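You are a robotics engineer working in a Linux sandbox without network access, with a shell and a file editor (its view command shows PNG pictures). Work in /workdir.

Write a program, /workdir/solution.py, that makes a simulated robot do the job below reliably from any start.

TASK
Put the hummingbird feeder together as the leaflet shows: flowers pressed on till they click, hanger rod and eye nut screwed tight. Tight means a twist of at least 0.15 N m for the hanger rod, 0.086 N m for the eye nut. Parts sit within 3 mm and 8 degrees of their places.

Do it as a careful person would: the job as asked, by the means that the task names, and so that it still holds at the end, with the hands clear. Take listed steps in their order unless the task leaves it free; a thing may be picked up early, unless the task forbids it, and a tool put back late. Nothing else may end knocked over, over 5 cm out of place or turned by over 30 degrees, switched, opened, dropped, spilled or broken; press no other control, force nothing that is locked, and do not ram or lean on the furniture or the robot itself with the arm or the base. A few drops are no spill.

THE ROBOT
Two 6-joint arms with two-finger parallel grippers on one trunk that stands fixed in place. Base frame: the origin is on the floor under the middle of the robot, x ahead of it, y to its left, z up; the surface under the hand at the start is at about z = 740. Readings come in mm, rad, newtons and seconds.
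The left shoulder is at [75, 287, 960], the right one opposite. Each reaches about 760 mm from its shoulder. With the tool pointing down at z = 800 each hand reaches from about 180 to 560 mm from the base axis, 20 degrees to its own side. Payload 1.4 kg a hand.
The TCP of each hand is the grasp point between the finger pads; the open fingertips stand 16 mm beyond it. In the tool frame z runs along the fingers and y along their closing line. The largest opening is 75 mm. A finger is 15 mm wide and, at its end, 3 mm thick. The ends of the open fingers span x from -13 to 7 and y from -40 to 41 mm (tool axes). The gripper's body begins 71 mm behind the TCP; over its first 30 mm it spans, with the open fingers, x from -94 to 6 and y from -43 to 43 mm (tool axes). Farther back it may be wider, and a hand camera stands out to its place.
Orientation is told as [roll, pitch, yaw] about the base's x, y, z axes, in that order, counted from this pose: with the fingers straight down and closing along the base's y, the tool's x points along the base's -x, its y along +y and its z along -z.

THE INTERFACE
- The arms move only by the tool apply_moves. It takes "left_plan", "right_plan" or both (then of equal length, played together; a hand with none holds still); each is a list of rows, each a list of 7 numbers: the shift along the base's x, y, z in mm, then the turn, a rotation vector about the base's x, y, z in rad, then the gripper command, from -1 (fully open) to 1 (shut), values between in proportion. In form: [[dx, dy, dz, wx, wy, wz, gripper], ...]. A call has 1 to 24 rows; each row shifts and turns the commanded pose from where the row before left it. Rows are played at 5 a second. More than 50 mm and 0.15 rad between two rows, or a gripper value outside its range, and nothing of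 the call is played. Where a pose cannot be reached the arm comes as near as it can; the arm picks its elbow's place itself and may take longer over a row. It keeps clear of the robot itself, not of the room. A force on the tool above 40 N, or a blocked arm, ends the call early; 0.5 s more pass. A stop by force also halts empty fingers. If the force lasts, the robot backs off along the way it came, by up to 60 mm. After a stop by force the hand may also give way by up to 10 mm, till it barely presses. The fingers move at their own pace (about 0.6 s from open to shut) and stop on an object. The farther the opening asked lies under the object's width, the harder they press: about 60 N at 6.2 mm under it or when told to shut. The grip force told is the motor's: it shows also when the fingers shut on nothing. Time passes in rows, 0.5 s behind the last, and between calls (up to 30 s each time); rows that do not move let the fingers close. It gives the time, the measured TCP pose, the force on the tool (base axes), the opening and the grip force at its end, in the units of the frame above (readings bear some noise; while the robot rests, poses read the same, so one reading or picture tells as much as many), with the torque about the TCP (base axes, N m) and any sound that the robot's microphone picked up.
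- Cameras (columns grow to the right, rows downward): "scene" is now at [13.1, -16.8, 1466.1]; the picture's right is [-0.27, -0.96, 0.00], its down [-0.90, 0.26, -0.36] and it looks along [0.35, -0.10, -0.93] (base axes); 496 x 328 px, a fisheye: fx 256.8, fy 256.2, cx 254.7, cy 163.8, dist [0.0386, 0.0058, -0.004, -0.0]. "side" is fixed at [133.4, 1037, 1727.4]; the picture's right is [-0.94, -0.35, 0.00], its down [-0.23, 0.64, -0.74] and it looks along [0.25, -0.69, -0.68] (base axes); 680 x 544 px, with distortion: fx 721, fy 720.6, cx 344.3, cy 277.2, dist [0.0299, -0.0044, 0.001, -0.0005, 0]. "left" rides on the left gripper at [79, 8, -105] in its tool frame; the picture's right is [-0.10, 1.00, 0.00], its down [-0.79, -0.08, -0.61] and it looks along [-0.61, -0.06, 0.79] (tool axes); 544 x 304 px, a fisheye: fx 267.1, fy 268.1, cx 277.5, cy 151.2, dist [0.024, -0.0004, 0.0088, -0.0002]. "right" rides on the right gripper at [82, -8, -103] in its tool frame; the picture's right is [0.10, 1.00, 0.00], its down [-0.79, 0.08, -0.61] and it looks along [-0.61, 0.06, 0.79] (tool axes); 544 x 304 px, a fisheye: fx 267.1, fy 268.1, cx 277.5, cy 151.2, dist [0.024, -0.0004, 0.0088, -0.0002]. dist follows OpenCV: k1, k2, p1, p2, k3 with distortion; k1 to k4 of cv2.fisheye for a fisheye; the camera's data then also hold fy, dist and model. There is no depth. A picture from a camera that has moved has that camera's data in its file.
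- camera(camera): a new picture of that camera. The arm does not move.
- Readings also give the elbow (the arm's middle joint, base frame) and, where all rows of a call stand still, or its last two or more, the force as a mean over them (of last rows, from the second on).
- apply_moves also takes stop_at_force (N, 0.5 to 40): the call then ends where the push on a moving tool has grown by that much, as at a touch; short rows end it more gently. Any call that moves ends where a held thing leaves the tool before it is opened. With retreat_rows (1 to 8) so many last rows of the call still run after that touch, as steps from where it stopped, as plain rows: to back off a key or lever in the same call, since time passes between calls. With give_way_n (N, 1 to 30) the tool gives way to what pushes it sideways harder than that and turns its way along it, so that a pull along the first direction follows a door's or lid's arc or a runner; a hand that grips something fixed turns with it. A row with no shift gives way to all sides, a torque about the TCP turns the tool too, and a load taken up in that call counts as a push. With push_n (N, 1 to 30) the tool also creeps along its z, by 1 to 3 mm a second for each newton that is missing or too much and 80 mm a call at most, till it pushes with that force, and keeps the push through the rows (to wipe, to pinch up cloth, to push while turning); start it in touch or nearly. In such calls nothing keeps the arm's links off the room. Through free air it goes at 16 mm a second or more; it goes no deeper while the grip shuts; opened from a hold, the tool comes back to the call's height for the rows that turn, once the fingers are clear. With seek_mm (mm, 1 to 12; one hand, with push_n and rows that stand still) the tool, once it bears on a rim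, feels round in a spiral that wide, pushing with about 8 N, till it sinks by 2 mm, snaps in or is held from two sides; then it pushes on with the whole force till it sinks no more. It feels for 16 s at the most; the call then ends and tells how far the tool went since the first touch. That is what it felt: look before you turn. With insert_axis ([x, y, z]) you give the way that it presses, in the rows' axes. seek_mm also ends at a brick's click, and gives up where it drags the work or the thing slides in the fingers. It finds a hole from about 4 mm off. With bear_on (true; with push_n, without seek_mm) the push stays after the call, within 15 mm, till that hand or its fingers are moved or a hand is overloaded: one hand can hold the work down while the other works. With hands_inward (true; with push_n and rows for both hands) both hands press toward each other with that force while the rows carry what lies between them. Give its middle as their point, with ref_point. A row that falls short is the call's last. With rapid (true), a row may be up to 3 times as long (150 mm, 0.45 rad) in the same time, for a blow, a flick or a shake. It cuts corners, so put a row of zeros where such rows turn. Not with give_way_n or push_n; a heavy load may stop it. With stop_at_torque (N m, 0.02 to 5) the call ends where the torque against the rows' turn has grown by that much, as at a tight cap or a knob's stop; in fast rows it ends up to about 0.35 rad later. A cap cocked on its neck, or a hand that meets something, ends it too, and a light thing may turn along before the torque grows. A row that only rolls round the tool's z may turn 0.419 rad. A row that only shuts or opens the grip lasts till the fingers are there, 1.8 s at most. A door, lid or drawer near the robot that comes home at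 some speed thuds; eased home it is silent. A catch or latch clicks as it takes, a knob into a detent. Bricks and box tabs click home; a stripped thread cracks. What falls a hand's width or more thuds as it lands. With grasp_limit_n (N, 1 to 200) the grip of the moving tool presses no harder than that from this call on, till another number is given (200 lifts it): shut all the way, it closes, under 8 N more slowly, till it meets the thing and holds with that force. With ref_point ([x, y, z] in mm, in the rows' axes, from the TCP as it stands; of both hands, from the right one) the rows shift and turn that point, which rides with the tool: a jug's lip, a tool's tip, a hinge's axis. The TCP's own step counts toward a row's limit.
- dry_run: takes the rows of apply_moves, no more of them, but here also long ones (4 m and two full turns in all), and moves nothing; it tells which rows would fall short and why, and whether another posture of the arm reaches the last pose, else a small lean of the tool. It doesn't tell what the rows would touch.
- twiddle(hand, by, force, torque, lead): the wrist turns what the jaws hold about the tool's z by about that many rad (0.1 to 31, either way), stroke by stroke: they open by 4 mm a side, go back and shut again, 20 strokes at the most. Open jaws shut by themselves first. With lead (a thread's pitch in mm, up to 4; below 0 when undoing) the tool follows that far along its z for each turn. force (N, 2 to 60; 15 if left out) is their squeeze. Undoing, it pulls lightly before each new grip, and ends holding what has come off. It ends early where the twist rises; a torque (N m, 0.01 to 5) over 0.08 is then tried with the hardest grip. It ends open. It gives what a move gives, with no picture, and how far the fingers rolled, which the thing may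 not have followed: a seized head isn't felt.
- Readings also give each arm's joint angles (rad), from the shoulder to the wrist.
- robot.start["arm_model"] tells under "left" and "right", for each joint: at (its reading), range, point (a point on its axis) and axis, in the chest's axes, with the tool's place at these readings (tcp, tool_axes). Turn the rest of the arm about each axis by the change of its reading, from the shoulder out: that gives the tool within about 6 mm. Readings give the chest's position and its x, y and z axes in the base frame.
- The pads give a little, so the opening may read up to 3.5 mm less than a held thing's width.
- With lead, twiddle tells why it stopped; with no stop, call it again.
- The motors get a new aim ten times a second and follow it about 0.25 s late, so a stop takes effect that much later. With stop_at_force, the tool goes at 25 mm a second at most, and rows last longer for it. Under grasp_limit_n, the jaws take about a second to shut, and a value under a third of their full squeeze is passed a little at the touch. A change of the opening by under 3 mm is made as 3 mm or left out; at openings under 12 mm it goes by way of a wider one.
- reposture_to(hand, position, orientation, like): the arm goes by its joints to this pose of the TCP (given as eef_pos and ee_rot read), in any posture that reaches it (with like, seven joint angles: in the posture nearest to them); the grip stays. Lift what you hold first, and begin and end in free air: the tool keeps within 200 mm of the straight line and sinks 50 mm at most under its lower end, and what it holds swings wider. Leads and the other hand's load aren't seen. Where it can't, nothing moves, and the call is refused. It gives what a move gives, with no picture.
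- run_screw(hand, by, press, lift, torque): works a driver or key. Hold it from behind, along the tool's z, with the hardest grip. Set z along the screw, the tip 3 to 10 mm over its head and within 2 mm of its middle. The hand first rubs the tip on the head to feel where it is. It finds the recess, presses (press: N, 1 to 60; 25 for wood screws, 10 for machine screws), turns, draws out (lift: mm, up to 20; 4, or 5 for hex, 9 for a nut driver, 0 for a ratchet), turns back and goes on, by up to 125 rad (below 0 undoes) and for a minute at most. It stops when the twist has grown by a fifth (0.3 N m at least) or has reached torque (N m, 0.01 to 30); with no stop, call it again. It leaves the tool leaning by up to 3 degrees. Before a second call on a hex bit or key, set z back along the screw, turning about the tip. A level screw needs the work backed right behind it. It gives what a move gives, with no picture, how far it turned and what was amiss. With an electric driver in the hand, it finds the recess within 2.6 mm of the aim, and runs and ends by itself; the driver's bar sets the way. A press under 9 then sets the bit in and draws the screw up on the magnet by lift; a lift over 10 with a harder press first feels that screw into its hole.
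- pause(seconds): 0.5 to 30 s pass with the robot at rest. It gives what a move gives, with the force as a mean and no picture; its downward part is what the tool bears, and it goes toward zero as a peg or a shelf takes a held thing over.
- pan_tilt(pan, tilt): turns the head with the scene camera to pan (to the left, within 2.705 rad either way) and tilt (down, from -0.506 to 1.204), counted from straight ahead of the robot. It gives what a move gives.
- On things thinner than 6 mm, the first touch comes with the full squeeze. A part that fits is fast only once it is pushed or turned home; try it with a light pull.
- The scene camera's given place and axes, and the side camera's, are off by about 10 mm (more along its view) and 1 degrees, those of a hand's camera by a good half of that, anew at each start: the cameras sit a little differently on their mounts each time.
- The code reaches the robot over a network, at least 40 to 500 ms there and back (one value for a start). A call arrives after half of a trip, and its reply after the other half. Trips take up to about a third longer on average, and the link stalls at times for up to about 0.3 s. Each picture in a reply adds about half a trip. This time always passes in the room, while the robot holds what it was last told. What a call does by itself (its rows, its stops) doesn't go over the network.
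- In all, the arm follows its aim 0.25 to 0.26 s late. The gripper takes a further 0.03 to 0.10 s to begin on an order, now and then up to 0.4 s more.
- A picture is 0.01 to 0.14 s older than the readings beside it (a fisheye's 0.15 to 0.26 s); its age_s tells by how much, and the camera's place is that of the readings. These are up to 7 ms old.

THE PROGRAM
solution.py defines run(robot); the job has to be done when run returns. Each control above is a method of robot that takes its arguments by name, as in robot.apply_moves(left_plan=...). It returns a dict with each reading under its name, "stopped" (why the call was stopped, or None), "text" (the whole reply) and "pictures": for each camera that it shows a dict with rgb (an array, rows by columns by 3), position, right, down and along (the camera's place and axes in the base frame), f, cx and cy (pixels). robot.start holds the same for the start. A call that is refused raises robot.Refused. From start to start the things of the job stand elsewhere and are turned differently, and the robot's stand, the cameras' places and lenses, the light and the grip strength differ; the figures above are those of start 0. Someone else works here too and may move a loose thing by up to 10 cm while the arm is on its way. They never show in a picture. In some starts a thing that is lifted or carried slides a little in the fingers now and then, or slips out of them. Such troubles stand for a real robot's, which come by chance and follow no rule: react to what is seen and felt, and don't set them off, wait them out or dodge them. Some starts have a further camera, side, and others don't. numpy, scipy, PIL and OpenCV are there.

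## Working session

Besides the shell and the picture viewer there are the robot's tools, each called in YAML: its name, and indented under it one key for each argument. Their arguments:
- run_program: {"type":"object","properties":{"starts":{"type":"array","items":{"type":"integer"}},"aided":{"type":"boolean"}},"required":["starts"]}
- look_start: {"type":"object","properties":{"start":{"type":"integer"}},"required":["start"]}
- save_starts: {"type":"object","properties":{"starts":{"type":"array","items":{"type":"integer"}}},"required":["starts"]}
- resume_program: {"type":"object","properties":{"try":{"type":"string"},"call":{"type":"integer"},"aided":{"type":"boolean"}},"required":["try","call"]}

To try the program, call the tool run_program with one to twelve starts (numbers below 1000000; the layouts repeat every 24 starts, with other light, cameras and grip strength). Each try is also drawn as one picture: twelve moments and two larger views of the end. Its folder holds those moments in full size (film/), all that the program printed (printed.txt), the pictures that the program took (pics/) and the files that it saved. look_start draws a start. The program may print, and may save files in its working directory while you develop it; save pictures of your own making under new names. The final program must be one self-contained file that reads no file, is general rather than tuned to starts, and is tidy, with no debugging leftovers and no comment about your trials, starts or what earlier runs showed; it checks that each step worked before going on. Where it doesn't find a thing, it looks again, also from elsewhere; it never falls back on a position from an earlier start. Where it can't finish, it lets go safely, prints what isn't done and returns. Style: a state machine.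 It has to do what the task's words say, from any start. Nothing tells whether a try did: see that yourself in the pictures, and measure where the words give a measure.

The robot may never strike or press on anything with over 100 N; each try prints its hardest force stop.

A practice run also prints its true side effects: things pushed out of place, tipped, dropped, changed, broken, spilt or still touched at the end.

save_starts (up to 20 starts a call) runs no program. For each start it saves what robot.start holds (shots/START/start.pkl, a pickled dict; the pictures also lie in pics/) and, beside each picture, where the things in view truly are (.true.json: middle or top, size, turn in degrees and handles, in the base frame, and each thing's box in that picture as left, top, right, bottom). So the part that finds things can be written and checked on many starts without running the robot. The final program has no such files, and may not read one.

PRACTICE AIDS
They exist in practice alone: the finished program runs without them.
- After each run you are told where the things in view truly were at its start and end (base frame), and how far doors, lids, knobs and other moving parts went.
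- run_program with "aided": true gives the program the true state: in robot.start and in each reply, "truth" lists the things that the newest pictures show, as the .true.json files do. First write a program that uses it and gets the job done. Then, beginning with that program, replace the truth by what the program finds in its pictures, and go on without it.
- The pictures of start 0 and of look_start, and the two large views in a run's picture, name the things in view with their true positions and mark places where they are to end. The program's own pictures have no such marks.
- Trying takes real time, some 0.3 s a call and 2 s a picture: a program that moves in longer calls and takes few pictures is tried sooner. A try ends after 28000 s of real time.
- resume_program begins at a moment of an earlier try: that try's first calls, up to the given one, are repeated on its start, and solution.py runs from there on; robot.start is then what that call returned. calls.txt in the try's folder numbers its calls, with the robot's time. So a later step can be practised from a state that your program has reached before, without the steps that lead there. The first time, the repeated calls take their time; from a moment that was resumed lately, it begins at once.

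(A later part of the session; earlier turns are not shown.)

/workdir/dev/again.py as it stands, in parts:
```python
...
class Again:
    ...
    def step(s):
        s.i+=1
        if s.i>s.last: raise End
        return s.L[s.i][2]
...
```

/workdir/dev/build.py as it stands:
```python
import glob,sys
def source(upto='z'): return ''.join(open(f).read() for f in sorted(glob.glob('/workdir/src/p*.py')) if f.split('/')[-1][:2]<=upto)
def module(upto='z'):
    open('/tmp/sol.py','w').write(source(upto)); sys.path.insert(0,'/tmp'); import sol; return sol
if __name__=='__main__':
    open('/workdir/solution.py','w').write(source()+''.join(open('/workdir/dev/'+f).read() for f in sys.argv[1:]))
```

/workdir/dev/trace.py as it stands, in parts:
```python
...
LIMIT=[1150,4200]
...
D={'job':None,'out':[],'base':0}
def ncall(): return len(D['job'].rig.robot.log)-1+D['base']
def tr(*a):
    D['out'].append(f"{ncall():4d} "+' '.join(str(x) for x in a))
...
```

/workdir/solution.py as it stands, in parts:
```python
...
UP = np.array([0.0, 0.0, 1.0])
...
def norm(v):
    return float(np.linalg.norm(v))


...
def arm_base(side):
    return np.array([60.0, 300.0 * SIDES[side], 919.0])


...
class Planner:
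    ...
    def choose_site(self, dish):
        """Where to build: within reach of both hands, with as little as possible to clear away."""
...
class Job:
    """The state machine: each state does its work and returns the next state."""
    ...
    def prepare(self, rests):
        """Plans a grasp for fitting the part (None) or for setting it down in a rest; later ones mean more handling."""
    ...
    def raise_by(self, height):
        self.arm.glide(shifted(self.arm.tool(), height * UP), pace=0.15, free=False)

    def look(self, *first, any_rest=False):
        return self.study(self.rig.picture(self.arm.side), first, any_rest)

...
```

View /tmp/m.png

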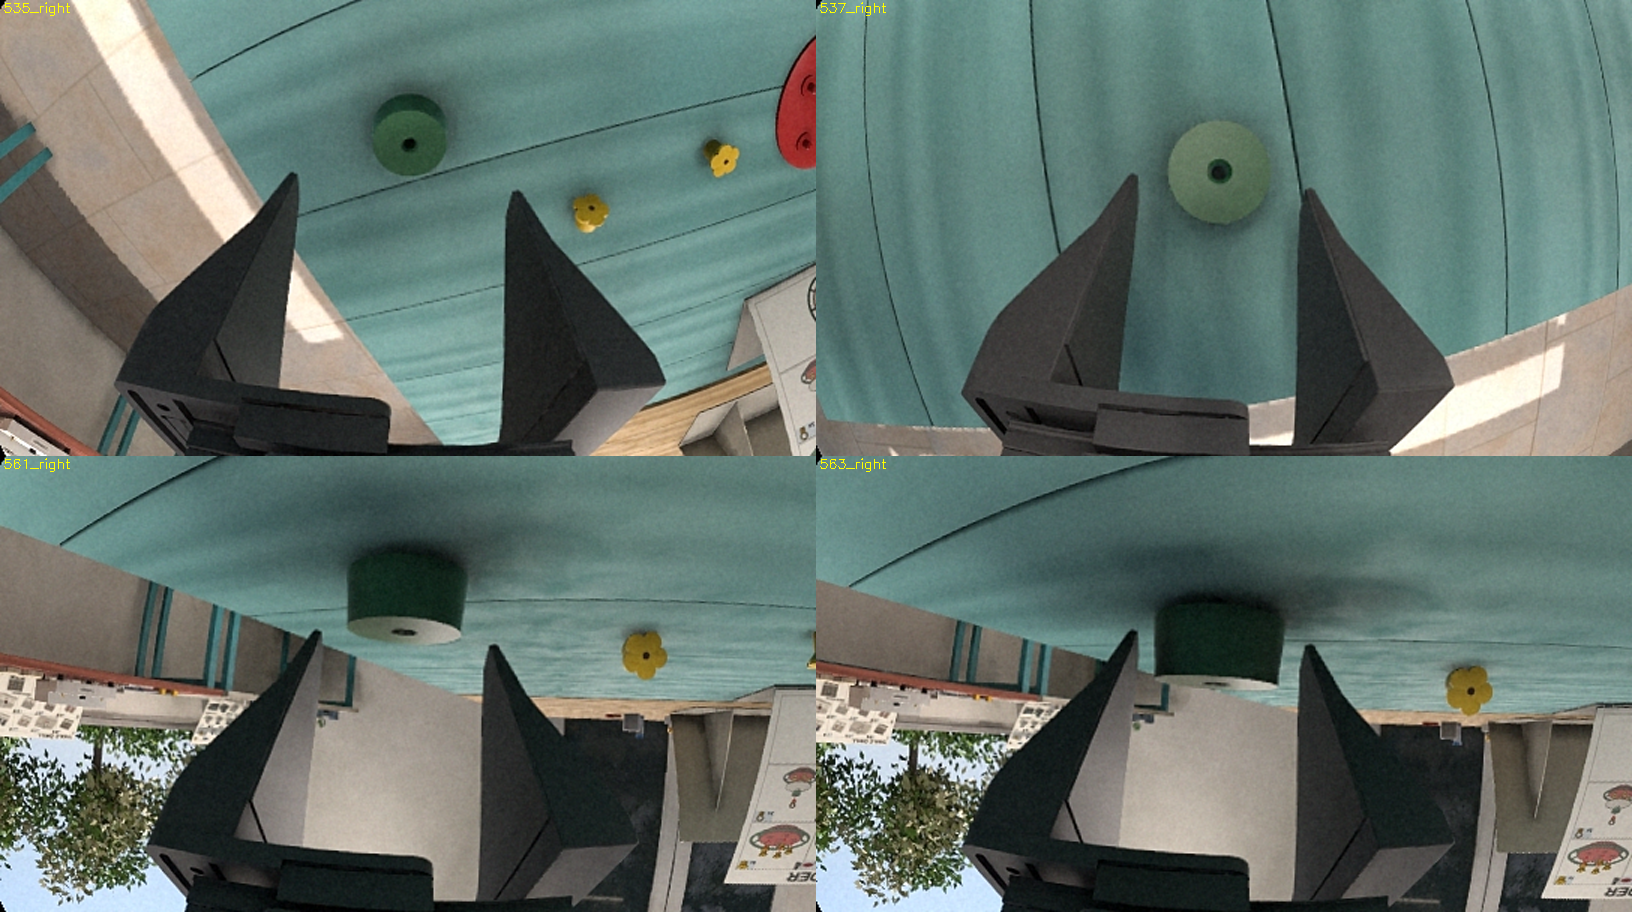

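```bash
cd /workdir && cat > dev/x_lie.py <<'EOF'

# DEV-ONLY: lays parts on their sides, forgets them, and then lets the real job run
LIMIT[0]=1300; LIMIT[1]=5000
PLAN=[]
_real=Job.choose
def choose(self):
    B=self.world.bodies
    if self.planner.site is None and not D.get('began'):
        D['began']=True
        self.planner.choose_site(self.dish)
        fl=min((b for b in B[3:8] if not b.lost),key=lambda b:abs(norm(b.T[:2,3]-arm_base('right')[:2])-400))
        PLAN.extend([[B[8],1,0],[fl,2,0],[B[10],2,0]])
    if not PLAN:
        for s in self.steps: s.tries=0
        self.planner.site=None; self.planner.failed.clear()
        Job.choose=_real; tr('REAL JOB'); return self.choose
    body,goal,n=PLAN[0]; PLAN[0][2]+=1
    self.step=next(s for s in self.steps if s.body is body); self.body=body; self.grasp=None; self.step.tries=min(n+1,5)
    if n>7: print('GAVE UP',body.kind.name,ncall()); PLAN.pop(0); return self.choose
    if body.rest==goal and not body.lost:
        body.lost,body.sure=True,False; body.rest=0; print('laid',body.kind.name,ncall()); self.raise_by(45); self.look(any_rest=True)
        PLAN.pop(0); return self.choose
    if body.lost: return self.find
    return self.prepare([0] if body.socketed else [goal,body.rest])
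Job.choose=choose
EOF
python dev/build.py trace.py x_lie.py && python -c "import ast;ast.parse(open('solution.py').read())"
```

```text
(no output)
```

run_program:
  starts: [4,0,12,16,18,21,10,19]

```text
start 4: the program ran to its end; ended at 1566 s after 905 calls; force stops 1, the hardest at 69 N; side effects: none; picture: runs/036_start4/film.png
truly, at the start (base frame, mm): nectar dish middle [426.0, -44.0, 776.0], turned -91.0 degrees; perch ring middle [369.0, 199.0, 750.0], turned -176.0 degrees; feeder cover middle [500.0, -243.0, 752.0], turned -2.0 degrees; rain guard middle [345.0, 438.0, 757.0], turned -6.0 degrees; ant moat middle [392.0, -449.0, 752.0], turned -11.0 degrees; feeding flower middle [541.0, -107.0, 749.0], turned -51.0 degrees; feeding flower middle [345.0, -237.0, 749.0], turned 157.0 degrees; feeding flower middle [619.0, -37.0, 749.0], turned 176.0 degrees; feeding flower middle [629.0, -92.0, 749.0], turned -1.0 degrees; feeding flower middle [421.0, -354.0, 749.0], turned -5.0 degrees; hanger rod middle [568.0, 225.0, 797.0], turned -65.0 degrees; eye nut middle [603.0, 393.0, 748.0], turned -64.0 degrees; drilled block middle [580.0, 198.0, 746.0], turned -65.0 degrees
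truly, at the end (base frame, mm): nectar dish middle [289.0, 6.0, 776.0], turned -130.0 degrees; perch ring middle [290.0, 8.0, 774.0], turned 137.0 degrees; feeder cover middle [289.0, 6.0, 788.0], turned -11.0 degrees; rain guard middle [288.0, 6.0, 853.0], turned -84.0 degrees; ant moat middle [396.0, -421.0, 752.0], turned 91.0 degrees; feeding flower middle [321.0, 36.0, 794.0], turned 5.0 degrees; feeding flower middle [327.0, -16.0, 794.0], turned -156.0 degrees; feeding flower middle [270.0, 46.0, 794.0], turned 177.0 degrees; feeding flower middle [245.0, 1.0, 794.0], turned -105.0 degrees; feeding flower middle [280.0, -37.0, 794.0], turned -90.0 degrees; hanger rod middle [289.0, 6.0, 852.0], turned -10.0 degrees; eye nut middle [603.0, 393.0, 748.0], turned -64.0 degrees
laid hanger rod 86
laid flower 115
laid ant moat 139
Trouble: stopped in row 1 (right hand): the force on the tool passed its limit at 69 N (the readings are from after the stop); the commanded pose is now the measured one.
Trouble: the flower is not to be seen where it should be.
Trouble: the hanger rod is not to be seen where it should be.
Not done: ant moat, eye nut.
real 2055s cpu 104s

start 0: the program ran to its end; ended at 385 s after 207 calls; force stops 0; side effects: none; picture: runs/036_start0/film.png
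truly, at the start (base frame, mm): nectar dish middle [528.0, -49.0, 776.0], turned -84.0 degrees; perch ring middle [460.0, 187.0, 750.0], turned -101.0 degrees; feeder cover middle [519.0, -503.0, 752.0], turned 17.0 degrees; rain guard middle [398.0, 409.0, 757.0], turned 158.0 degrees; ant moat middle [481.0, -171.0, 752.0], turned 84.0 degrees; feeding flower middle [400.0, -182.0, 749.0], turned 77.0 degrees; feeding flower middle [460.0, -284.0, 749.0], turned 69.0 degrees; feeding flower middle [537.0, -340.0, 749.0], turned -39.0 degrees; feeding flower middle [379.0, -302.0, 749.0], turned 66.0 degrees; feeding flower middle [697.0, -261.0, 749.0], turned 22.0 degrees; hanger rod middle [659.0, 346.0, 797.0], turned -86.0 degrees; eye nut middle [539.0, 400.0, 748.0], turned 129.0 degrees
truly, at the end (base frame, mm): nectar dish middle [528.0, -49.0, 776.0], turned -84.0 degrees; perch ring middle [460.0, 187.0, 750.0], turned -101.0 degrees; feeder cover middle [519.0, -503.0, 752.0], turned 17.0 degrees; rain guard middle [398.0, 409.0, 757.0], turned 158.0 degrees; ant moat middle [389.0, -637.0, 762.0], turned -34.0 degrees; feeding flower middle [400.0, -182.0, 749.0], turned 77.0 degrees; feeding flower middle [434.0, -399.0, 750.0], turned 100.0 degrees; feeding flower middle [537.0, -340.0, 749.0], turned -39.0 degrees; feeding flower middle [379.0, -302.0, 749.0], turned 66.0 degrees; feeding flower middle [697.0, -261.0, 749.0], turned 22.0 degrees; hanger rod middle [625.0, 487.0, 750.0], turned -132.0 degrees; eye nut middle [539.0, 400.0, 748.0], turned 129.0 degrees
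Trouble: the hanger rod is not to be seen where it should be.
Trouble: the hanger rod is not to be seen where it should be.
laid hanger rod 136
laid flower 159
Trouble: the ant moat is not to be seen where it should be.
laid ant moat 207
 state = state()
  File "solution.py", line 2615, in choose
    body.lost,body.sure=True,False; body.rest=0; print('laid',body.kind.name,ncall()); self.raise_by(45); self.look(any_rest=True)
                                                                                       ~~~~~~~~~~~~~^^^^
  File "solution.py", line 2457, in raise_by
    self.arm.glide(shifted(self.arm.tool(), height * UP), pace=0.15, free=False)
    ^^^^^^^^^^^^^^
AttributeError: 'NoneType' object has no attribute 'glide'

real 409s cpu 43s

start 12: the program ran to its end; ended at 1101 s after 561 calls; force stops 0; side effects: none; picture: runs/036_start12/film.png
truly, at the start (base frame, mm): nectar dish middle [452.0, 81.0, 776.0], turned -91.0 degrees; perch ring middle [502.0, 276.0, 750.0], turned -92.0 degrees; feeder cover middle [489.0, -115.0, 752.0], turned -75.0 degrees; rain guard middle [432.0, 522.0, 757.0], turned 32.0 degrees; ant moat middle [660.0, -126.0, 752.0], turned 49.0 degrees; feeding flower middle [564.0, 7.0, 749.0], turned 86.0 degrees; feeding flower middle [299.0, 3.0, 749.0], turned -99.0 degrees; feeding flower middle [400.0, -402.0, 749.0], turned -84.0 degrees; feeding flower middle [555.0, -376.0, 749.0], turned 48.0 degrees; feeding flower middle [337.0, -176.0, 749.0], turned -118.0 degrees; hanger rod middle [620.0, 503.0, 797.0], turned -94.0 degrees; eye nut middle [686.0, 330.0, 748.0], turned -111.0 degrees
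truly, at the end (base frame, mm): nectar dish middle [295.0, -2.0, 776.0], turned -109.0 degrees; perch ring middle [295.0, 0.0, 774.0], turned -111.0 degrees; feeder cover middle [296.0, -2.0, 788.0], turned -47.0 degrees; rain guard middle [432.0, 522.0, 757.0], turned 32.0 degrees; ant moat middle [474.0, -343.0, 762.0], turned -166.0 degrees; feeding flower middle [304.0, 41.0, 794.0], turned 118.0 degrees; feeding flower middle [316.0, 201.0, 751.0], turned -25.0 degrees; feeding flower middle [257.0, 19.0, 794.0], turned 43.0 degrees; feeding flower middle [263.0, -33.0, 794.0], turned 25.0 degrees; feeding flower middle [339.0, 3.0, 794.0], turned -52.0 degrees; hanger rod middle [315.0, 640.0, 750.0], turned -50.0 degrees; eye nut middle [686.0, 330.0, 748.0], turned -111.0 degrees
laid hanger rod 83
laid flower 111
laid ant moat 139
Trouble: the hanger rod is not to be seen where it should be.
Trouble: the flower is not to be seen where it should be.
Trouble: the flower is not to be seen where it should be.
Trouble: the flower is not to be seen where it should be.
Trouble: the flower is not to be seen where it should be.
Trouble: the flower is not to be seen where it should be.
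Trouble: the flower is not to be seen where it should be.
Trouble: the flower is not to be seen where it should be.
Trouble: the flower is not to be seen where it should be.
Not done: flower, hanger rod, rain guard, ant moat, eye nut.
real 1241s cpu 84s

start 16: the program ran to its end; ended at 2133 s after 1024 calls; force stops 0; side effects: none; picture: runs/036_start16/film.png
truly, at the start (base frame, mm): nectar dish middle [589.0, 186.0, 776.0], turned -1.0 degrees; perch ring middle [367.0, 303.0, 750.0], turned 72.0 degrees; feeder cover middle [324.0, -290.0, 752.0], turned -93.0 degrees; rain guard middle [465.0, 568.0, 757.0], turned 91.0 degrees; ant moat middle [415.0, -129.0, 752.0], turned 63.0 degrees; feeding flower middle [568.0, -180.0, 749.0], turned -4.0 degrees; feeding flower middle [442.0, 23.0, 749.0], turned -43.0 degrees; feeding flower middle [589.0, -43.0, 749.0], turned -40.0 degrees; feeding flower middle [436.0, -283.0, 749.0], turned -141.0 degrees; feeding flower middle [500.0, -246.0, 749.0], turned 77.0 degrees; hanger rod middle [645.0, 362.0, 797.0], turned -59.0 degrees; eye nut middle [721.0, 505.0, 748.0], turned -160.0 degrees; drilled block middle [660.0, 336.0, 746.0], turned -59.0 degrees
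truly, at the end (base frame, mm): nectar dish middle [307.0, 83.0, 776.0], turned -77.0 degrees; perch ring middle [308.0, 83.0, 774.0], turned -6.0 degrees; feeder cover middle [306.0, 83.0, 788.0], turned -83.0 degrees; rain guard middle [307.0, 83.0, 853.0], turned 21.0 degrees; ant moat middle [307.0, 83.0, 881.0], turned 66.0 degrees; feeding flower middle [263.0, 78.0, 794.0], turned -107.0 degrees; feeding flower middle [339.0, 113.0, 794.0], turned -54.0 degrees; feeding flower middle [288.0, 123.0, 794.0], turned -47.0 degrees; feeding flower middle [345.0, 61.0, 794.0], turned -57.0 degrees; feeding flower middle [298.0, 40.0, 794.0], turned 61.0 degrees; hanger rod middle [307.0, 83.0, 852.0], turned 72.0 degrees; eye nut middle [307.0, 83.0, 918.0], turned -172.0 degrees
laid hanger rod 80
laid flower 102
Trouble: the ant moat is not to be seen where it should be.
Trouble: the ant moat is not to be seen where it should be.
Trouble: the ant moat is not to be seen where it should be.
GAVE UP ant moat 143
The feeder is put together.
real 2867s cpu 104s

start 18: the program ran to its end; ended at 2335 s after 1062 calls; force stops 0; side effects: none; picture: runs/036_start18/film.png
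truly, at the start (base frame, mm): nectar dish middle [503.0, 57.0, 776.0], turned -86.0 degrees; perch ring middle [414.0, 283.0, 750.0], turned 166.0 degrees; feeder cover middle [418.0, -119.0, 752.0], turned -73.0 degrees; rain guard middle [597.0, 529.0, 757.0], turned -97.0 degrees; ant moat middle [773.0, -252.0, 752.0], turned 119.0 degrees; feeding flower middle [699.0, -391.0, 749.0], turned 147.0 degrees; feeding flower middle [415.0, -284.0, 749.0], turned -19.0 degrees; feeding flower middle [588.0, -128.0, 749.0], turned -132.0 degrees; feeding flower middle [528.0, -280.0, 749.0], turned 175.0 degrees; feeding flower middle [559.0, -362.0, 749.0], turned 91.0 degrees; hanger rod middle [697.0, 402.0, 797.0], turned -92.0 degrees; eye nut middle [579.0, 246.0, 748.0], turned 45.0 degrees
truly, at the end (base frame, mm): nectar dish middle [298.0, 2.0, 776.0], turned -172.0 degrees; perch ring middle [299.0, 3.0, 774.0], turned 60.0 degrees; feeder cover middle [298.0, 2.0, 788.0], turned -69.0 degrees; rain guard middle [298.0, 2.0, 853.0], turned 105.0 degrees; ant moat middle [298.0, 2.0, 881.0], turned -150.0 degrees; feeding flower middle [300.0, -41.0, 794.0], turned 169.0 degrees; feeding flower middle [322.0, 40.0, 794.0], turned -42.0 degrees; feeding flower middle [340.0, -9.0, 794.0], turned 114.0 degrees; feeding flower middle [270.0, 36.0, 794.0], turned -166.0 degrees; feeding flower middle [257.0, -14.0, 794.0], turned 91.0 degrees; hanger rod middle [298.0, 2.0, 852.0], turned -73.0 degrees; eye nut middle [298.0, 2.0, 918.0], turned -165.0 degrees
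laid hanger rod 79
laid flower 103
laid ant moat 134
Trouble: stopped in row 8 (right hand): the held thing left the tool; the commanded pose is now the measured one.
Trouble: the flower is not to be seen where it should be.
Trouble: stopped in row 9 (left hand): the held thing left the tool; the commanded pose is now the measured one.
Trouble: the fingers have not closed on the ant moat.
The feeder is put together.
real 3048s cpu 80s

start 21: the program ran to its end; ended at 1249 s after 680 calls; force stops 0; side effects: none; picture: runs/036_start21/film.png
truly, at the start (base frame, mm): nectar dish middle [470.0, 110.0, 776.0], turned -94.0 degrees; perch ring middle [388.0, 344.0, 750.0], turned -93.0 degrees; feeder cover middle [246.0, 12.0, 752.0], turned -3.0 degrees; rain guard middle [470.0, 558.0, 757.0], turned 116.0 degrees; ant moat middle [402.0, -395.0, 752.0], turned 26.0 degrees; feeding flower middle [762.0, -144.0, 749.0], turned -28.0 degrees; feeding flower middle [352.0, -6.0, 749.0], turned 51.0 degrees; feeding flower middle [603.0, -199.0, 749.0], turned -27.0 degrees; feeding flower middle [528.0, -249.0, 749.0], turned -161.0 degrees; feeding flower middle [498.0, -144.0, 749.0], turned -64.0 degrees; hanger rod middle [638.0, 499.0, 797.0], turned -54.0 degrees; eye nut middle [647.0, 324.0, 748.0], turned -134.0 degrees
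truly, at the end (base frame, mm): nectar dish middle [297.0, 3.0, 776.0], turned -120.0 degrees; perch ring middle [297.0, 1.0, 774.0], turned -141.0 degrees; feeder cover middle [297.0, 2.0, 788.0], turned -10.0 degrees; rain guard middle [470.0, 558.0, 757.0], turned 116.0 degrees; ant moat middle [415.0, -425.0, 762.0], turned -103.0 degrees; feeding flower middle [253.0, -4.0, 794.0], turned 53.0 degrees; feeding flower middle [421.0, -178.0, 750.0], turned 106.0 degrees; feeding flower middle [277.0, 42.0, 794.0], turned -9.0 degrees; feeding flower middle [328.0, 33.0, 794.0], turned -5.0 degrees; feeding flower middle [336.0, -18.0, 794.0], turned -12.0 degrees; hanger rod middle [291.0, 642.0, 792.0], turned 37.0 degrees; eye nut middle [647.0, 324.0, 748.0], turned -134.0 degrees
laid hanger rod 81
laid flower 105
Trouble: the ant moat is not to be seen where it should be.
laid ant moat 159
Trouble: the flower is not to be seen where it should be.
Trouble: no hand can get at the flower.
Trouble: the flower is nowhere to be seen.
Trouble: the fingers have not closed on the flower.
Trouble: the fingers have not closed on the flower.
Trouble: the fingers have not closed on the flower.
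Trouble: the fingers have not closed on the flower.
Trouble: the fingers have not closed on the flower.
Trouble: the fingers have not closed on the flower.
Not done: flower, hanger rod, rain guard, ant moat, eye nut.
real 1407s cpu 87s

start 10: the program ran to its end; ended at 2732 s after 1300 calls; force stops 0; side effects: none; picture: runs/036_start10/film.png
truly, at the start (base frame, mm): nectar dish middle [420.0, 99.0, 776.0], turned -9.0 degrees; perch ring middle [534.0, 304.0, 750.0], turned -94.0 degrees; feeder cover middle [411.0, -78.0, 752.0], turned 95.0 degrees; rain guard middle [387.0, 523.0, 757.0], turned 171.0 degrees; ant moat middle [641.0, 72.0, 752.0], turned -92.0 degrees; feeding flower middle [503.0, -217.0, 749.0], turned -39.0 degrees; feeding flower middle [569.0, -84.0, 749.0], turned -160.0 degrees; feeding flower middle [479.0, -400.0, 749.0], turned -120.0 degrees; feeding flower middle [354.0, -206.0, 749.0], turned -8.0 degrees; feeding flower middle [518.0, -273.0, 749.0], turned -40.0 degrees; hanger rod middle [764.0, 403.0, 797.0], turned -97.0 degrees; eye nut middle [583.0, 467.0, 748.0], turned 122.0 degrees
truly, at the end (base frame, mm): nectar dish middle [291.0, 90.0, 776.0], turned -80.0 degrees; perch ring middle [291.0, 90.0, 774.0], turned 173.0 degrees; feeder cover middle [291.0, 90.0, 788.0], turned 84.0 degrees; rain guard middle [291.0, 90.0, 853.0], turned 97.0 degrees; ant moat middle [291.0, 90.0, 881.0], turned -70.0 degrees; feeding flower middle [259.0, 120.0, 794.0], turned -19.0 degrees; feeding flower middle [309.0, 130.0, 794.0], turned 140.0 degrees; feeding flower middle [300.0, 47.0, 794.0], turned 96.0 degrees; feeding flower middle [335.0, 85.0, 794.0], turned -114.0 degrees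; feeding flower middle [253.0, 68.0, 794.0], turned -103.0 degrees; hanger rod middle [291.0, 90.0, 852.0], turned -98.0 degrees; eye nut middle [583.0, 467.0, 748.0], turned 122.0 degrees; drilled block middle [687.0, 397.0, 746.0], turned -59.0 degrees
laid hanger rod 87
laid flower 114
laid ant moat 146
Trouble: the flower is nowhere to be seen.
Trouble: the flower is nowhere to be seen.
Trouble: the flower is nowhere to be seen.
Trouble: the flower is nowhere to be seen.
Trouble: the flower is nowhere to be seen.
Trouble: the flower is nowhere to be seen.
Trouble: the flower is nowhere to be seen.
Trouble: the flower is nowhere to be seen.
Trouble: the flower is nowhere to be seen.
Trouble: the flower is nowhere to be seen.
 + 24]}, **options)
  File "solution.py", line 1554, in call
    self.reading = getattr(self.robot, control)(**arguments)
                   ~~~~~~~~~~~~~~~~~~~~~~~~~~~~^^^^^^^^^^^^^
  File "solution.py", line 2502, in g
    if len(s.log) > LIMIT[0] or time.time() - s.t0 > LIMIT[1]: raise Watchdog(f'watchdog after {len(s.log)} calls')
                                                               ^^^^^^^^^^^^^^^^^^^^^^^^^^^^^^^^^^^^^^^^^^^^^^^^^^^^
<run_path>.Watchdog: watchdog after 1301 calls

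real 2909s cpu 156s

start 19: the program ran to its end; ended at 336 s after 152 calls; force stops 0; side effects: none; picture: runs/036_start19/film.png
truly, at the start (base frame, mm): nectar dish middle [418.0, -261.0, 776.0], turned -134.0 degrees; perch ring middle [543.0, -103.0, 750.0], turned -133.0 degrees; feeder cover middle [288.0, -362.0, 752.0], turned 51.0 degrees; rain guard middle [617.0, 110.0, 757.0], turned -50.0 degrees; ant moat middle [144.0, -607.0, 752.0], turned -116.0 degrees; feeding flower middle [224.0, -464.0, 749.0], turned -130.0 degrees; feeding flower middle [433.0, -420.0, 749.0], turned 116.0 degrees; feeding flower middle [244.0, -518.0, 749.0], turned 129.0 degrees; feeding flower middle [59.0, -636.0, 749.0], turned -28.0 degrees; feeding flower middle [427.0, -672.0, 749.0], turned -170.0 degrees; hanger rod middle [772.0, -153.0, 797.0], turned -118.0 degrees; eye nut middle [567.0, -324.0, 748.0], turned -126.0 degrees
truly, at the end (base frame, mm): nectar dish middle [418.0, -261.0, 776.0], turned -134.0 degrees; perch ring middle [543.0, -103.0, 750.0], turned -133.0 degrees; feeder cover middle [288.0, -362.0, 752.0], turned 51.0 degrees; rain guard middle [617.0, 110.0, 757.0], turned -50.0 degrees; ant moat middle [248.0, -702.0, 762.0], turned 119.0 degrees; feeding flower middle [224.0, -464.0, 749.0], turned -130.0 degrees; feeding flower middle [433.0, -586.0, 751.0], turned -156.0 degrees; feeding flower middle [244.0, -518.0, 749.0], turned 129.0 degrees; feeding flower middle [59.0, -636.0, 749.0], turned -28.0 degrees; feeding flower middle [427.0, -672.0, 749.0], turned -170.0 degrees; hanger rod middle [287.0, -621.0, 750.0], turned -133.0 degrees; eye nut middle [567.0, -324.0, 748.0], turned -126.0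 degrees
laid hanger rod 88
laid flower 111
Trouble: the ant moat is not to be seen where it should be.
laid ant moat 152
 state = state()
  File "solution.py", line 2615, in choose
    body.lost,body.sure=True,False; body.rest=0; print('laid',body.kind.name,ncall()); self.raise_by(45); self.look(any_rest=True)
                                                                                       ~~~~~~~~~~~~~^^^^
  File "solution.py", line 2457, in raise_by
    self.arm.glide(shifted(self.arm.tool(), height * UP), pace=0.15, free=False)
    ^^^^^^^^^^^^^^
AttributeError: 'NoneType' object has no attribute 'glide'

real 345s cpu 30s
```

```bash
cd /workdir; grep -n -B16 -A8 "passed its limit" runs/036_start4/trace.txt | cut -c1-190 | head -50; grep -n -E "^ *[0-9]+ (PICK|SET_DOWN|TROUBLE|FIND|INSPECT|TOW|RECOVER)" runs/036_start4/trace.txt | tail -52 | head -20| cut -c1-150; tail -22 runs/036_start4/trace.txt | cut -c1-170
```

```text
265- 401   fingers 40.0 40.0 0.1 rel 0.78 0.18 h 7.36 tilt -10 -4
266- 403   look right 0.3s cove:0.81/119/1.0 flow1:0.69/69/0.7 +2 lost rod  rel 0.24 0.21 h 7.32 tilt -9 -4
267- 403 PICK flow5 t=674 right rest 0 hold [ 0.   0.  17.5] lean 0.55 cant 0.00 cost 1.3 
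268- 406   look right 0.2s flow5:0.78/81/0.7 +1 lost rod,moat  
269- 409   look right 0.1s flow5:0.76/93/1.2 +1 lost rod,moat  
270- 410   glide [ 3.1 -0.8  1.8]  [-4.3, 1.3, 1.5]
271- 411   look right 0.1s flow5:0.66/98/0.4 +1 lost rod,moat  
272- 414   settled [-0.5 -0.5 -0.7  4.2  6.8  0.8] 
273- 415   fingers 0.0 25.6 35.5 
274- 416   glide [0.6 0.  2.5]  [-0.6, -0.1, -2.2]
275- 417   look right 0.2s flow5:0.57/61/0.8 +1 lost rod,moat inhand [-10.3  -0.3  24.3] [ 655.7   23.  -754.7] 
276- 417 SET_DOWN flow5 t=694 
277- 417   berth [ 390 -340] [-0.9  6.5 -7.5]
278- 420   look right 0.2s flow5:0.65/70/0.7 +2 lost moat inhand [-10.1  -0.4  24.3] [ 651.6   26.2 -758.1] 
279- 427   settled [ -8.9   3.8 -10.4  -3.6  18.2  16.3] 
280- 428   glide [ -6.7   2.8 -16.2]  [1.8, -4.1, 19.1]
281: 429    !! [] stopped in row 1 (right hand): the force on the tool passed its limit at 69 N (the readings are from after the stop); the commanded pose is now the measured one
282: 430 TROUBLE Trouble('stopped in row 1 (right hand): the force on the tool passed its limit at 69 N (the readings are from after the stop); the commanded pose is now the measured one')
283- 430 RECOVER flow5 t=722 
284- 432   glide [ 4.6 -5.4  8.9]  [2.5, -2.9, -2.3]
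285- 433   look right 0.2s  +1 lost rod,moat  
286- 433 PICK flow5 t=726 right rest 0 hold [ 0.   0.  17.5] lean 0.00 cant 0.00 cost 0.0 
287- 435   look right 0.5s flow5:0.34/85/4.9X +0 lost flow5,rod,moat  
288- 435 TROUBLE Trouble('the flower is not to be seen where it should be')
289- 435 RECOVER flow5 t=732 
290- 437   glide [1.3 0.2 6.2]  [-0.4, -0.6, -2.0]
145: 219 PICK flow3 t=375 right rest None hold [ 0.   0.  17.5] lean 0.00 cant 0.00 cost 0.0 
166: 245 PICK flow2 t=420 right rest None hold [ 0.   0.  17.5] lean 0.00 cant 0.00 cost 0.8 
188: 280 PICK flow4 t=481 right rest 0 hold [ 0.   0.  17.5] lean 0.60 cant 0.00 cost 1.2 
198: 297 SET_DOWN flow4 t=504 
205: 304 PICK flow4 t=516 right rest None hold [ 0.   0.  17.5] lean 0.00 cant 0.00 cost 0.0 
227: 343 PICK flow1 t=578 right rest 0 hold [ 0.   0.  17.5] lean 0.55 cant 0.00 cost 1.0 
236: 363 SET_DOWN flow1 t=608 
243: 371 PICK flow1 t=622 right rest None hold [ 0.   0.  17.5] lean 0.00 cant 0.00 cost 0.0 
267: 403 PICK flow5 t=674 right rest 0 hold [ 0.   0.  17.5] lean 0.55 cant 0.00 cost 1.3 
276: 417 SET_DOWN flow5 t=694 
282: 430 TROUBLE Trouble('stopped in row 1 (right hand): the force on the tool passed its limit at 69 N (the readings are from after the stop); the co
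283: 430 RECOVER flow5 t=722 
286: 433 PICK flow5 t=726 right rest 0 hold [ 0.   0.  17.5] lean 0.00 cant 0.00 cost 0.0 
288: 435 TROUBLE Trouble('the flower is not to be seen where it should be')
289: 435 RECOVER flow5 t=732 
292: 438 PICK flow5 t=737 right rest None hold [ 0.   0.  17.5] lean 0.00 cant 0.00 cost 0.1 
316: 475 FIND rod t=797 
318: 479 INSPECT rod t=805 
320: 481 PICK rod t=810 left rest 0 hold [ 0.  0. 14.] lean 0.95 cant 0.00 cost 3.6 
322: 483 TROUBLE Trouble('the hanger rod is not to be seen where it should be')
 872 INSPECT moat t=1516 
 874   look right 0.1s moat:0.46/103/2.4X +0 lost moat  
 874 FIND moat t=1520 
 877   look scene 0.0s  +0 lost moat  
 879   look scene 0.0s  +1 lost moat  
 881   look scene 0.0s  +1 lost moat  
 883   look scene 0.0s  +1 lost moat  
 885   look right 0.0s  +0 lost moat  
 887   look right 0.3s  +1   
 887 INSPECT moat t=1537 
 889   look right 0.1s moat:0.43/104/2.2X +0 lost moat  
 889 FIND moat t=1541 
 892   look scene 0.1s  +0 lost moat  
 894   look scene 0.1s  +1 lost moat  
 896   look scene 0.3s  +0 lost moat  
 898   look scene 0.1s  +1 lost moat  
 900   look right 0.0s  +0 lost moat  
 902   look right 0.3s  +1   
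 902 INSPECT moat t=1559 
 904   look right 0.1s moat:0.43/104/2.5X +0 lost moat  
 904 FINISH moat t=1563 
 905 END t=1566 dish:[284.9   8.2 740.1] ring:[285.   10.1 764. ] cove:[284.8   7.7 775.9] rod:[284.8   8.2 799.8] guar:[284.8   8.2 836.6] nut:[619.1 409.6 753.3]
```

```bash
cd /workdir && cat src/p7_arm.py; cat src/p6_room.py
```

```text
# ---------------------------------------------------------------- moving the arms

TRAIL = np.array([5, 22, 17, 11, 11, 11]) * 1e-3      # how far friction lets each joint trail its command
SCATTER = np.array([1.5, 3, 4, 3, 1.8, 2]) * 1e-3
STIFFNESS = np.array([80, 80, 80, 10, 10, 10]) * 1e3  # N mm / rad
SUBSETS = [np.flatnonzero(bits) for bits in itertools.product((0, 1), repeat=6)][1:]
FULL_OPENING = 75.0
STALE_ROWS = 180


def effort(side, q, force):
    """The joint commands, beyond q, with which the TCP pushes with this force."""
    return 0 if force is None else forward(side, q)[1][:3].T @ force / STIFFNESS


class Arm:
    """Commands one soft arm so that its joints, rather than its commands, end where they are wanted."""

    def __init__(self, rig, side):
        self.rig, self.side, self.chain = rig, side, rig.world.chains[side]
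        self.trail = np.array([-TRAIL, TRAIL])
        self.way = np.zeros(6)
        self.span = FULL_OPENING
        self.sync(self.q, exact=False)

    @property
    def q(self):
        return self.chain.q

    @property
    def opening(self):
        return self.rig.reading[self.side + "_gripper_width"]

    def tool(self):
        return self.chain.tool()

    def sync(self, aim, exact):
        self.aim, self.command = aim.copy(), forward(self.side, aim)[0]
        self.rows = 0 if exact else STALE_ROWS

    def refresh(self):
        """The robot's own command creeps off the one that is kept here, so it is set anew from time to time."""
        if self.rows >= STALE_ROWS:
            self.reposture(np.clip(self.aim, Q_LOW + 0.01, Q_HIGH - 0.01))

    def reposture(self, q):
        """Goes to these joint angles by the robot's own means, after which the command is known exactly."""
        T = forward(self.side, q)[0]
        R = T[:3, :3] @ DOWN
        angles = [math.atan2(R[2, 1], R[2, 2]), -math.asin(R[2, 0]), azimuth(R[:, 0])]
        reply = self.rig.call("reposture_to", hand=self.side, position=T[:3, 3].tolist(), orientation=angles,
                              like=np.insert(q, 2, 0).tolist())
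        self.sync(self.q if reply["stopped"] else q, exact=not reply["stopped"])

    def strides(self, a, b):
        """The fewest rows, as a fraction, in which the tool gets from one set of joint angles to another."""
        step = forward(self.side, (a + b) / 2)[1] @ (b - a)
        return max(norm(step[:3]) / 46, norm(step[3:]) / 0.14, abs(b - a).max() / 0.16)

    def play(self, aims, **options):
        """Plays joint commands as rows. The robot rounds rows, so they are rounded here and the rest is carried on."""
        rows = []
        for aim in np.clip(aims, Q_LOW + 0.005, Q_HIGH - 0.005):
            for part in np.linspace(self.aim, aim, int(self.strides(self.aim, aim)) + 2)[1:]:
                step = difference(forward(self.side, part)[0], self.command)
                step = np.r_[step[:3].round(1), step[3:].round(3)]
                self.command, self.aim = nudged(self.command, step), part
                rows.append([*step.tolist(), round(1 - 2 * self.span / FULL_OPENING, 3)])
        self.rows += len(rows)
        for first in range(0, len(rows), 24):
            reply = self.rig.call("apply_moves", **{self.side + "_plan": rows[first:first + 24]}, **options)
            if reply["stopped"] or "out of reach" in reply["text"]:
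                self.sync(self.q, exact=False)
                self.refresh()
                raise Trouble(reply["stopped"] or f"the {self.side} arm has fallen short")

    def set_fingers(self, span, squeeze=None):
        self.span = float(np.clip(span, 0, FULL_OPENING))
        self.play([self.aim] * 4, **({"grasp_limit_n": squeeze} if squeeze else {}))

    def allowance(self, way):
        return self.trail.mean(0) + way * (self.trail[1] - self.trail[0]) / 2

    def learn(self, before, way):
        """Learns the friction from the joints that have just moved in free air."""
        for j in np.flatnonzero((abs(way) > 0.99) & ((self.q - before) * way > 0.002)):
            end = int(way[j] > 0)
            miss = self.aim[j] - self.q[j] - self.trail[end, j]
            miss = np.clip(miss, -0.012, 0.012) * (abs(miss) < 0.03)
            self.trail[end, j] += 0.6 * miss
            self.trail[1 - end, j] += 0.3 * miss
        half = np.clip((self.trail[1] - self.trail[0]) / 2, 0.6 * TRAIL, 1.6 * TRAIL)
        self.trail = np.clip(self.trail.mean(0), -0.03, 0.03) + np.outer([-1, 1], half)

    def follow(self, goals, pace=0.7, force=None, free=True):
        """Goes through these joint angles, easing in and out, and pushes with the given force on top."""
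        points = np.array([self.q, *goals])
        marks = np.cumsum([0] + [self.strides(a, b) + 1e-6 for a, b in zip(points, points[1:])])
        calls = int(marks[-1] / pace / 18) + 1
        speeds = np.minimum(1, (np.arange(int(marks[-1] / calls / pace) + 4) + 1) / 3)
        speeds *= np.minimum(1, np.arange(len(speeds), 0, -1) ** 1.3 / 6)
        for call in range(calls):
            before = last = self.q
            aims = []
            for mark in (call + np.cumsum(speeds) / speeds.sum()) * marks[-1] / calls:
                goal = np.array([np.interp(mark, marks, column) for column in points.T])
                self.way = np.clip(self.way + (goal - last) / 0.002, -1, 1)
                aims.append(goal + self.allowance(self.way) + effort(self.side, goal, force))
                last = goal
            self.play(aims + aims[-1:])
            if free and force is None:
                self.learn(before, self.way)

    def push(self, q, force):
        """Changes the push at these joint angles smoothly to this force."""
        end = q + effort(self.side, q, force)
        self.play([*np.linspace(self.aim, end, 5)[1:], end])

    def trace(self, tools, pace, **options):
        self.follow([self.chain.reach(T) for T in tools], pace, **options)

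    def glide(self, T, pace=0.25, **options):
        """Moves the tool along a straight line."""
        start = self.tool()
        step = difference(T, start)
        count = int(max(norm(step[:3]) / 12, norm(step[3:]) / 0.08)) + 1
        self.trace([nudged(start, step * (k + 1) / count) for k in range(count)], pace, **options)

    def swivel(self, T, axis, start, end, **options):
        """Takes the tool through the poses that T has when turned about an upright axis from one angle to another."""
        angles = np.linspace(start, end, int(abs(end - start) / 0.1) + 2)[1:]
        self.trace([pose(rot_z(angle), axis) @ shifted(T, -axis) for angle in angles], 0.85, **options)

    def twist(self):
        """The torque against a clockwise turn, the wrist's own friction included."""
        return self.rig.reading[self.side + "_moment"][2]

    def trim(self, error, point, tolerance):
        """Takes out a small error in the pose of a point on the tool, with as few joints as will do it."""
        J = np.linalg.solve(tolerance, lever(point - self.tool()[:3, 3]) @ forward(self.side, self.q)[1])
        error, best = np.linalg.solve(tolerance, error), None
        for joints in SUBSETS:
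            A = J[:, joints]
            turn = np.linalg.solve(A.T @ A + 20 * np.eye(len(joints)), A.T @ error)
            cost = norm(error - A @ turn) ** 2 + norm(A * SCATTER[joints]) ** 2
            if best is None or cost < best[0]:
                best = cost, joints, turn
        _, joints, turn = best
        change = np.zeros(6)
        change[joints] = turn
        if abs(change).max() > 0.03:
            self.follow([self.q + change], pace=0.08)
        else:
            self.jog(change)

    def jog(self, change):
        """Turns joints by a hair, with a kick to break them loose."""
        before, self.way = self.q, np.sign(change)
        aim = before + change + self.allowance(self.way)
        self.play([aim + self.way * np.clip(0.006 - abs(change) / 2, 0, 1), aim, aim])
        self.learn(before, self.way)
        stuck = (self.q - before) * self.way < 0.0008
        self.trail += 0.0015 * np.array([np.minimum(self.way, 0), np.maximum(self.way, 0)]) * stuck

    def settle(self, goal, point, tolerance, tries=6):
        """Trims the tool's pose till a point on it, given in the tool's frame, is as near its goal as asked."""
        for allowed in [1] * tries + [2] * 4:
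            at = self.tool() @ pose(t=point)
            error = difference(goal @ pose(t=point), at)
            if abs(np.linalg.solve(tolerance, error)).max() < allowed:
                break
            self.trim(error, at[:3, 3], tolerance)

    def dip_way(self, point):
        """How a point on the tool moves, for each mm that it sinks, when only the shoulder turns."""
        T, J = forward(self.side, self.q + self.chain.offsets(self.q))
        way = lever(T[:3, :3] @ point)[:3] @ J[:, 1]
        return way / -way[2], -1 / way[2]

    def dip(self, point, depth):
        """Lowers the hand by about this depth, or till it bears on something.

        Only the shoulder turns, so that friction keeps the other joints just where they are.
        """
        self.way, turn = np.array([0, 1.0, 0, 0, 0, 0]), self.dip_way(point)[1]
        aim, goal = self.q + self.allowance(self.way), self.q[1] + depth * turn
        for further in (depth, 3, 3, 3):
            start, aim = aim, aim + self.way * further * turn
            self.play([*np.linspace(start, aim, int(further / 1.5) + 2), aim])
            if goal - self.q[1] < 3.8 * turn or self.rig.reading[self.side + "_force"][2] > 2.5:
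                break


class Rig:
    """The robot, with all that it has learnt from its readings and pictures."""

    def __init__(self, robot):
        self.robot, self.reading = robot, robot.start
        self.clicked = False
        self.world = World(robot.start)
        self.sight = Sight(self.world)
        self.arms = {side: Arm(self, side) for side in SIDES}

    def call(self, control, **arguments):
        self.reading = getattr(self.robot, control)(**arguments)
        self.clicked |= bool(re.search("heard:.*(snap|click)", self.reading["text"]))
        for side in SIDES:
            self.world.follow(side, joints_read(side, self.reading))
        return self.reading

    def picture(self, name, masked=True):
        picture = self.robot.camera(camera=name)["pictures"][name]
        return self.sight.view(name, picture, self.arms[name].opening if masked and name in SIDES else None)


# ---------------------------------------------------------------- what stands in the way

LEAFLET_SLOPE = 1.1
STAND = Box([-100, -435, 0], [172, 435, 862])
ROOMY = 12.0


def hand_spheres(side, opening):
    """Spheres (x, y, z, radius) that cover the hand, in the tool's frame."""
    spheres = []
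    for z in (16.4, 12, 7, 1, -6, -14, -24, -34, -45, -58):
        back = np.interp(-z, [-16.6, -3.6, 71], [-3.9, -15.3, -83.4])
        thickness = np.interp(-z, [-16, 11.6, 43], [2.8, 7.2, 19.3])
        across = np.linspace(back, 7.3, int((7.3 - back) / (8 - z / 5)) + 2)
        spheres += [[x, sign * (opening / 2 + y), z, 0] for x in across for y in (0, thickness) for sign in (-1, 1)]
    spheres += [[x, y, -86, 15] for x in np.linspace(-79, -9, 5) for y in np.linspace(-28, 28, 4)]
    spheres += [[x, y, z, 3] for x in (-94, -44, 6) for y in (-43, 0, 43) for z in (-71, -101)]
    beside = 8 * SIDES[side]
    return np.array(spheres + [[-44, 0, -125, 45], [-44, 0, -170, 45], [10, 0, -120, 25], [45, 0, -125, 20],
                               [84, beside, -132, 22], [79, beside, -105, 8]], float)


def forearm_points(side, q):
    """Points along the forearm and wrist for a stack of joint angles."""
    pitch = q[:, 1] + q[:, 2] - PI / 2
    elbow = 20 + 41j + 264j * np.exp(-1j * q[:, 1])
    wrist = elbow + (245 + 60j) * np.exp(-1j * pitch)
    points = np.c_[np.linspace(elbow, wrist, 6, axis=1), wrist - 40j * np.exp(-1j * (pitch + q[:, 3] - PI / 2))]
    swing = -SIDES[side] * q[:, :1]
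    return arm_base(side) + np.stack([points.real * np.cos(swing), points.real * np.sin(swing), points.imag], -1)


class Room:
    """The table, the leaflet and the rod's block as the head has seen them, and the clearance from all things."""

    def __init__(self, world, views):
        self.world = world
        cameras = [world.camera_frame(view)[0] for view in views]

        def merged(image, height=0):
            total, count = (sum(table_map(view, camera, pick(view), height) for view, camera in zip(views, cameras))
                            for pick in (image, lambda view: 1 - view.blind))
            return total / np.maximum(count, 1e-3)

        table = merged(lambda view: view.colour[TABLE])
        self.inset = self.find_table(table)
        self.leaflet = self.find_leaflet(merged(lambda view: view.colour[WHITE]) - table)
        world.block = self.find_block(merged(lambda view: view.colour[WOOD], 7))

    @staticmethod
    def find_table(table):
        """A map of how far each place lies inside the table's edge."""
        patches = cv2.morphologyEx(np.uint8(table > 0.5), cv2.MORPH_OPEN, np.uint8(band(0, 20)))
        contour = max(cv2.findContours(patches, cv2.RETR_EXTERNAL, cv2.CHAIN_APPROX_SIMPLE)[0], key=cv2.contourArea)
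        top = cv2.fillConvexPoly(np.zeros_like(patches), cv2.convexHull(contour), 1)
        return GRID * cv2.distanceTransform(top, cv2.DIST_L2, 3)

    @staticmethod
    def find_leaflet(paper):
        """The pose of the middle of the leaflet's lower edge, with x pointing behind it."""
        best = -np.inf, None
        for turn in np.arange(-1.2, 1.21, 0.03):
            depth, along = np.moveaxis(offsets(270) @ rot_z(turn)[:2, :2], -1, 0)
            patches = ((abs(depth - 18) < 16) & (abs(along) < 208), (abs(depth + 18) < 16) & (abs(along) < 208),
                       (abs(depth - 12) < 12) & (abs(abs(along) - 240) < 22))
            mask = sum(weight * patch / patch.sum() for weight, patch in zip((1, -0.6, -0.4), patches))
            match = cv2.filter2D(np.float32(paper), -1, np.float32(mask), borderType=cv2.BORDER_CONSTANT)
            match *= np.linalg.norm(PLANE, axis=-1) > 450
            if match.max() > best[0]:
                best = match.max(), pose(rot_z(turn), [*PLANE.reshape(-1, 2)[match.argmax()], TABLE_Z])
        return best[1]

    def find_block(self, wood):
        """The pose of the block, with its origin under the hole in which the rod stands."""
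        rod = next((body for body in self.world.known() if body.socketed), None)
        if rod is None:
            return None
        reach = PLANE - rod.T[:2, 3]
        weight = (wood > 0.5) & (abs(np.linalg.norm(reach, axis=-1) - 60) < 28)
        return pose(rot_z(azimuth(reach[weight].sum(0))), [*rod.T[:2, 3], TABLE_Z])

    def inside_table(self, spots):
        return sample(self.inset, (np.asarray(spots) - PLANE[0, 0])[..., ::-1] / GRID)

    def furniture_gap(self, points):
        """How far points lie outside the margins round the leaflet, the block and the robot's own stand."""
        x, y, z = np.moveaxis(act(inv(self.leaflet), points), -1, 0)
        face = z * math.cos(LEAFLET_SLOPE) - x * math.sin(LEAFLET_SLOPE)
        gap = np.minimum(np.max([face, abs(y) - 212, z - 270, x - 200], 0), STAND.distance(points)) - 8
        if self.world.block is not None:
            gap = np.minimum(gap, BLOCK.distance(act(inv(self.world.block), points)) - 1)
        return gap

    def gap(self, points, radii, ignore=()):
        """For each row of spheres, how far they stay outside the margins round the furniture and the parts."""
        gaps = (self.furniture_gap(points) - radii).min(-1)
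        for body in self.world.bodies:
            if (body.sure or not body.lost) and not body.hand and body not in ignore:
                local = act(inv(body.T), points)
                near = (np.linalg.norm(local - body.kind.middle, axis=-1) - radii).min(-1) < body.kind.span + 45
                margin = 2 if body.sure else 8
                gaps[near] = np.minimum(gaps[near], (body.kind.distance(local[near]) - radii).min(-1) - margin)
        return gaps

    def clearance(self, side, tools, opening, load=None, ignore=(), over_table=False):
        """The least gap of the hand, the arm and the load for each of a stack of tool poses."""
        spheres = hand_spheres(side, opening)
        if load is not None:
            spheres = np.vstack([spheres, np.pad(act(load.T, load.kind.cloud()), ((0, 0), (0, 1)))])
        points = spheres[:, :3] @ tools[:, :3, :3].transpose(0, 2, 1) + tools[:, None, :3, 3]
        links = forearm_points(side, np.nan_to_num(self.world.chains[side].joints(tools, exact=False)))
        points, radii = np.hstack([points, links]), np.r_[spheres[:, 3], np.full(links.shape[1], 45)]
        gaps = self.gap(points, radii, ignore)
        return np.minimum(gaps, (points[..., 2] - radii).min(-1) - TABLE_Z) if over_table else gaps

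    def route(self, side, goal, opening, load=None):
        """Joint angles by which the arm gets to the goal, keeping low where that is clear."""
        chain, best = self.world.chains[side], None
        for rise, radius in itertools.product((0, 800, 840, 880, 930, 980, 1040), (800, 480, 330)):
            ends = [self.raised(side, q, rise, radius) for q in (chain.q, goal)]
            path = np.array([chain.q, *ends, goal])
            legs = [np.linspace(a, b, int(abs(b - a).max() / 0.06) + 2)[1:] for a, b in zip(path, path[1:])]
            tools = np.array([chain.tool(q, exact=False) for q in np.vstack(legs)])
            gaps = self.clearance(side, tools, opening, load, over_table=True)
            steps = np.linalg.norm(np.diff(tools[:, :3, 3], axis=0, prepend=tools[:1, :3, 3]), axis=1) + 2
            crowding = steps @ np.maximum(2 * ROOMY - gaps, 0) ** 2 / 40
            cost = steps.sum() + crowding + 500 * max(0, min(3, gaps[0], gaps[-1]) - gaps.min())
            if best is None or cost < best[0]:
                best = cost, path[1:], gaps.min() - min(0, gaps[0], gaps[-1])
            if crowding < 25 and cost == best[0]:
                break
        if best[2] < -3:
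            raise Trouble(f"the {side} arm finds no clear way")
        return best[1]

    def raised(self, side, q, height, radius):
        """The joint angles with the tool lifted to at least this height and drawn in to at most this radius."""
        T = forward(side, q)[0]
        out = (T[:3, 3] - arm_base(side)) * [1, 1, 0]
        for further in range(0, 200, 25):
            inward = unit(out) * (max(0, norm(out) - radius) + further)
            lifted = inverse(side, shifted(T, UP * max(0, height - T[2, 3]) - inward))
            if slack(lifted) > -1e-3:
                return lifted
        return q
```

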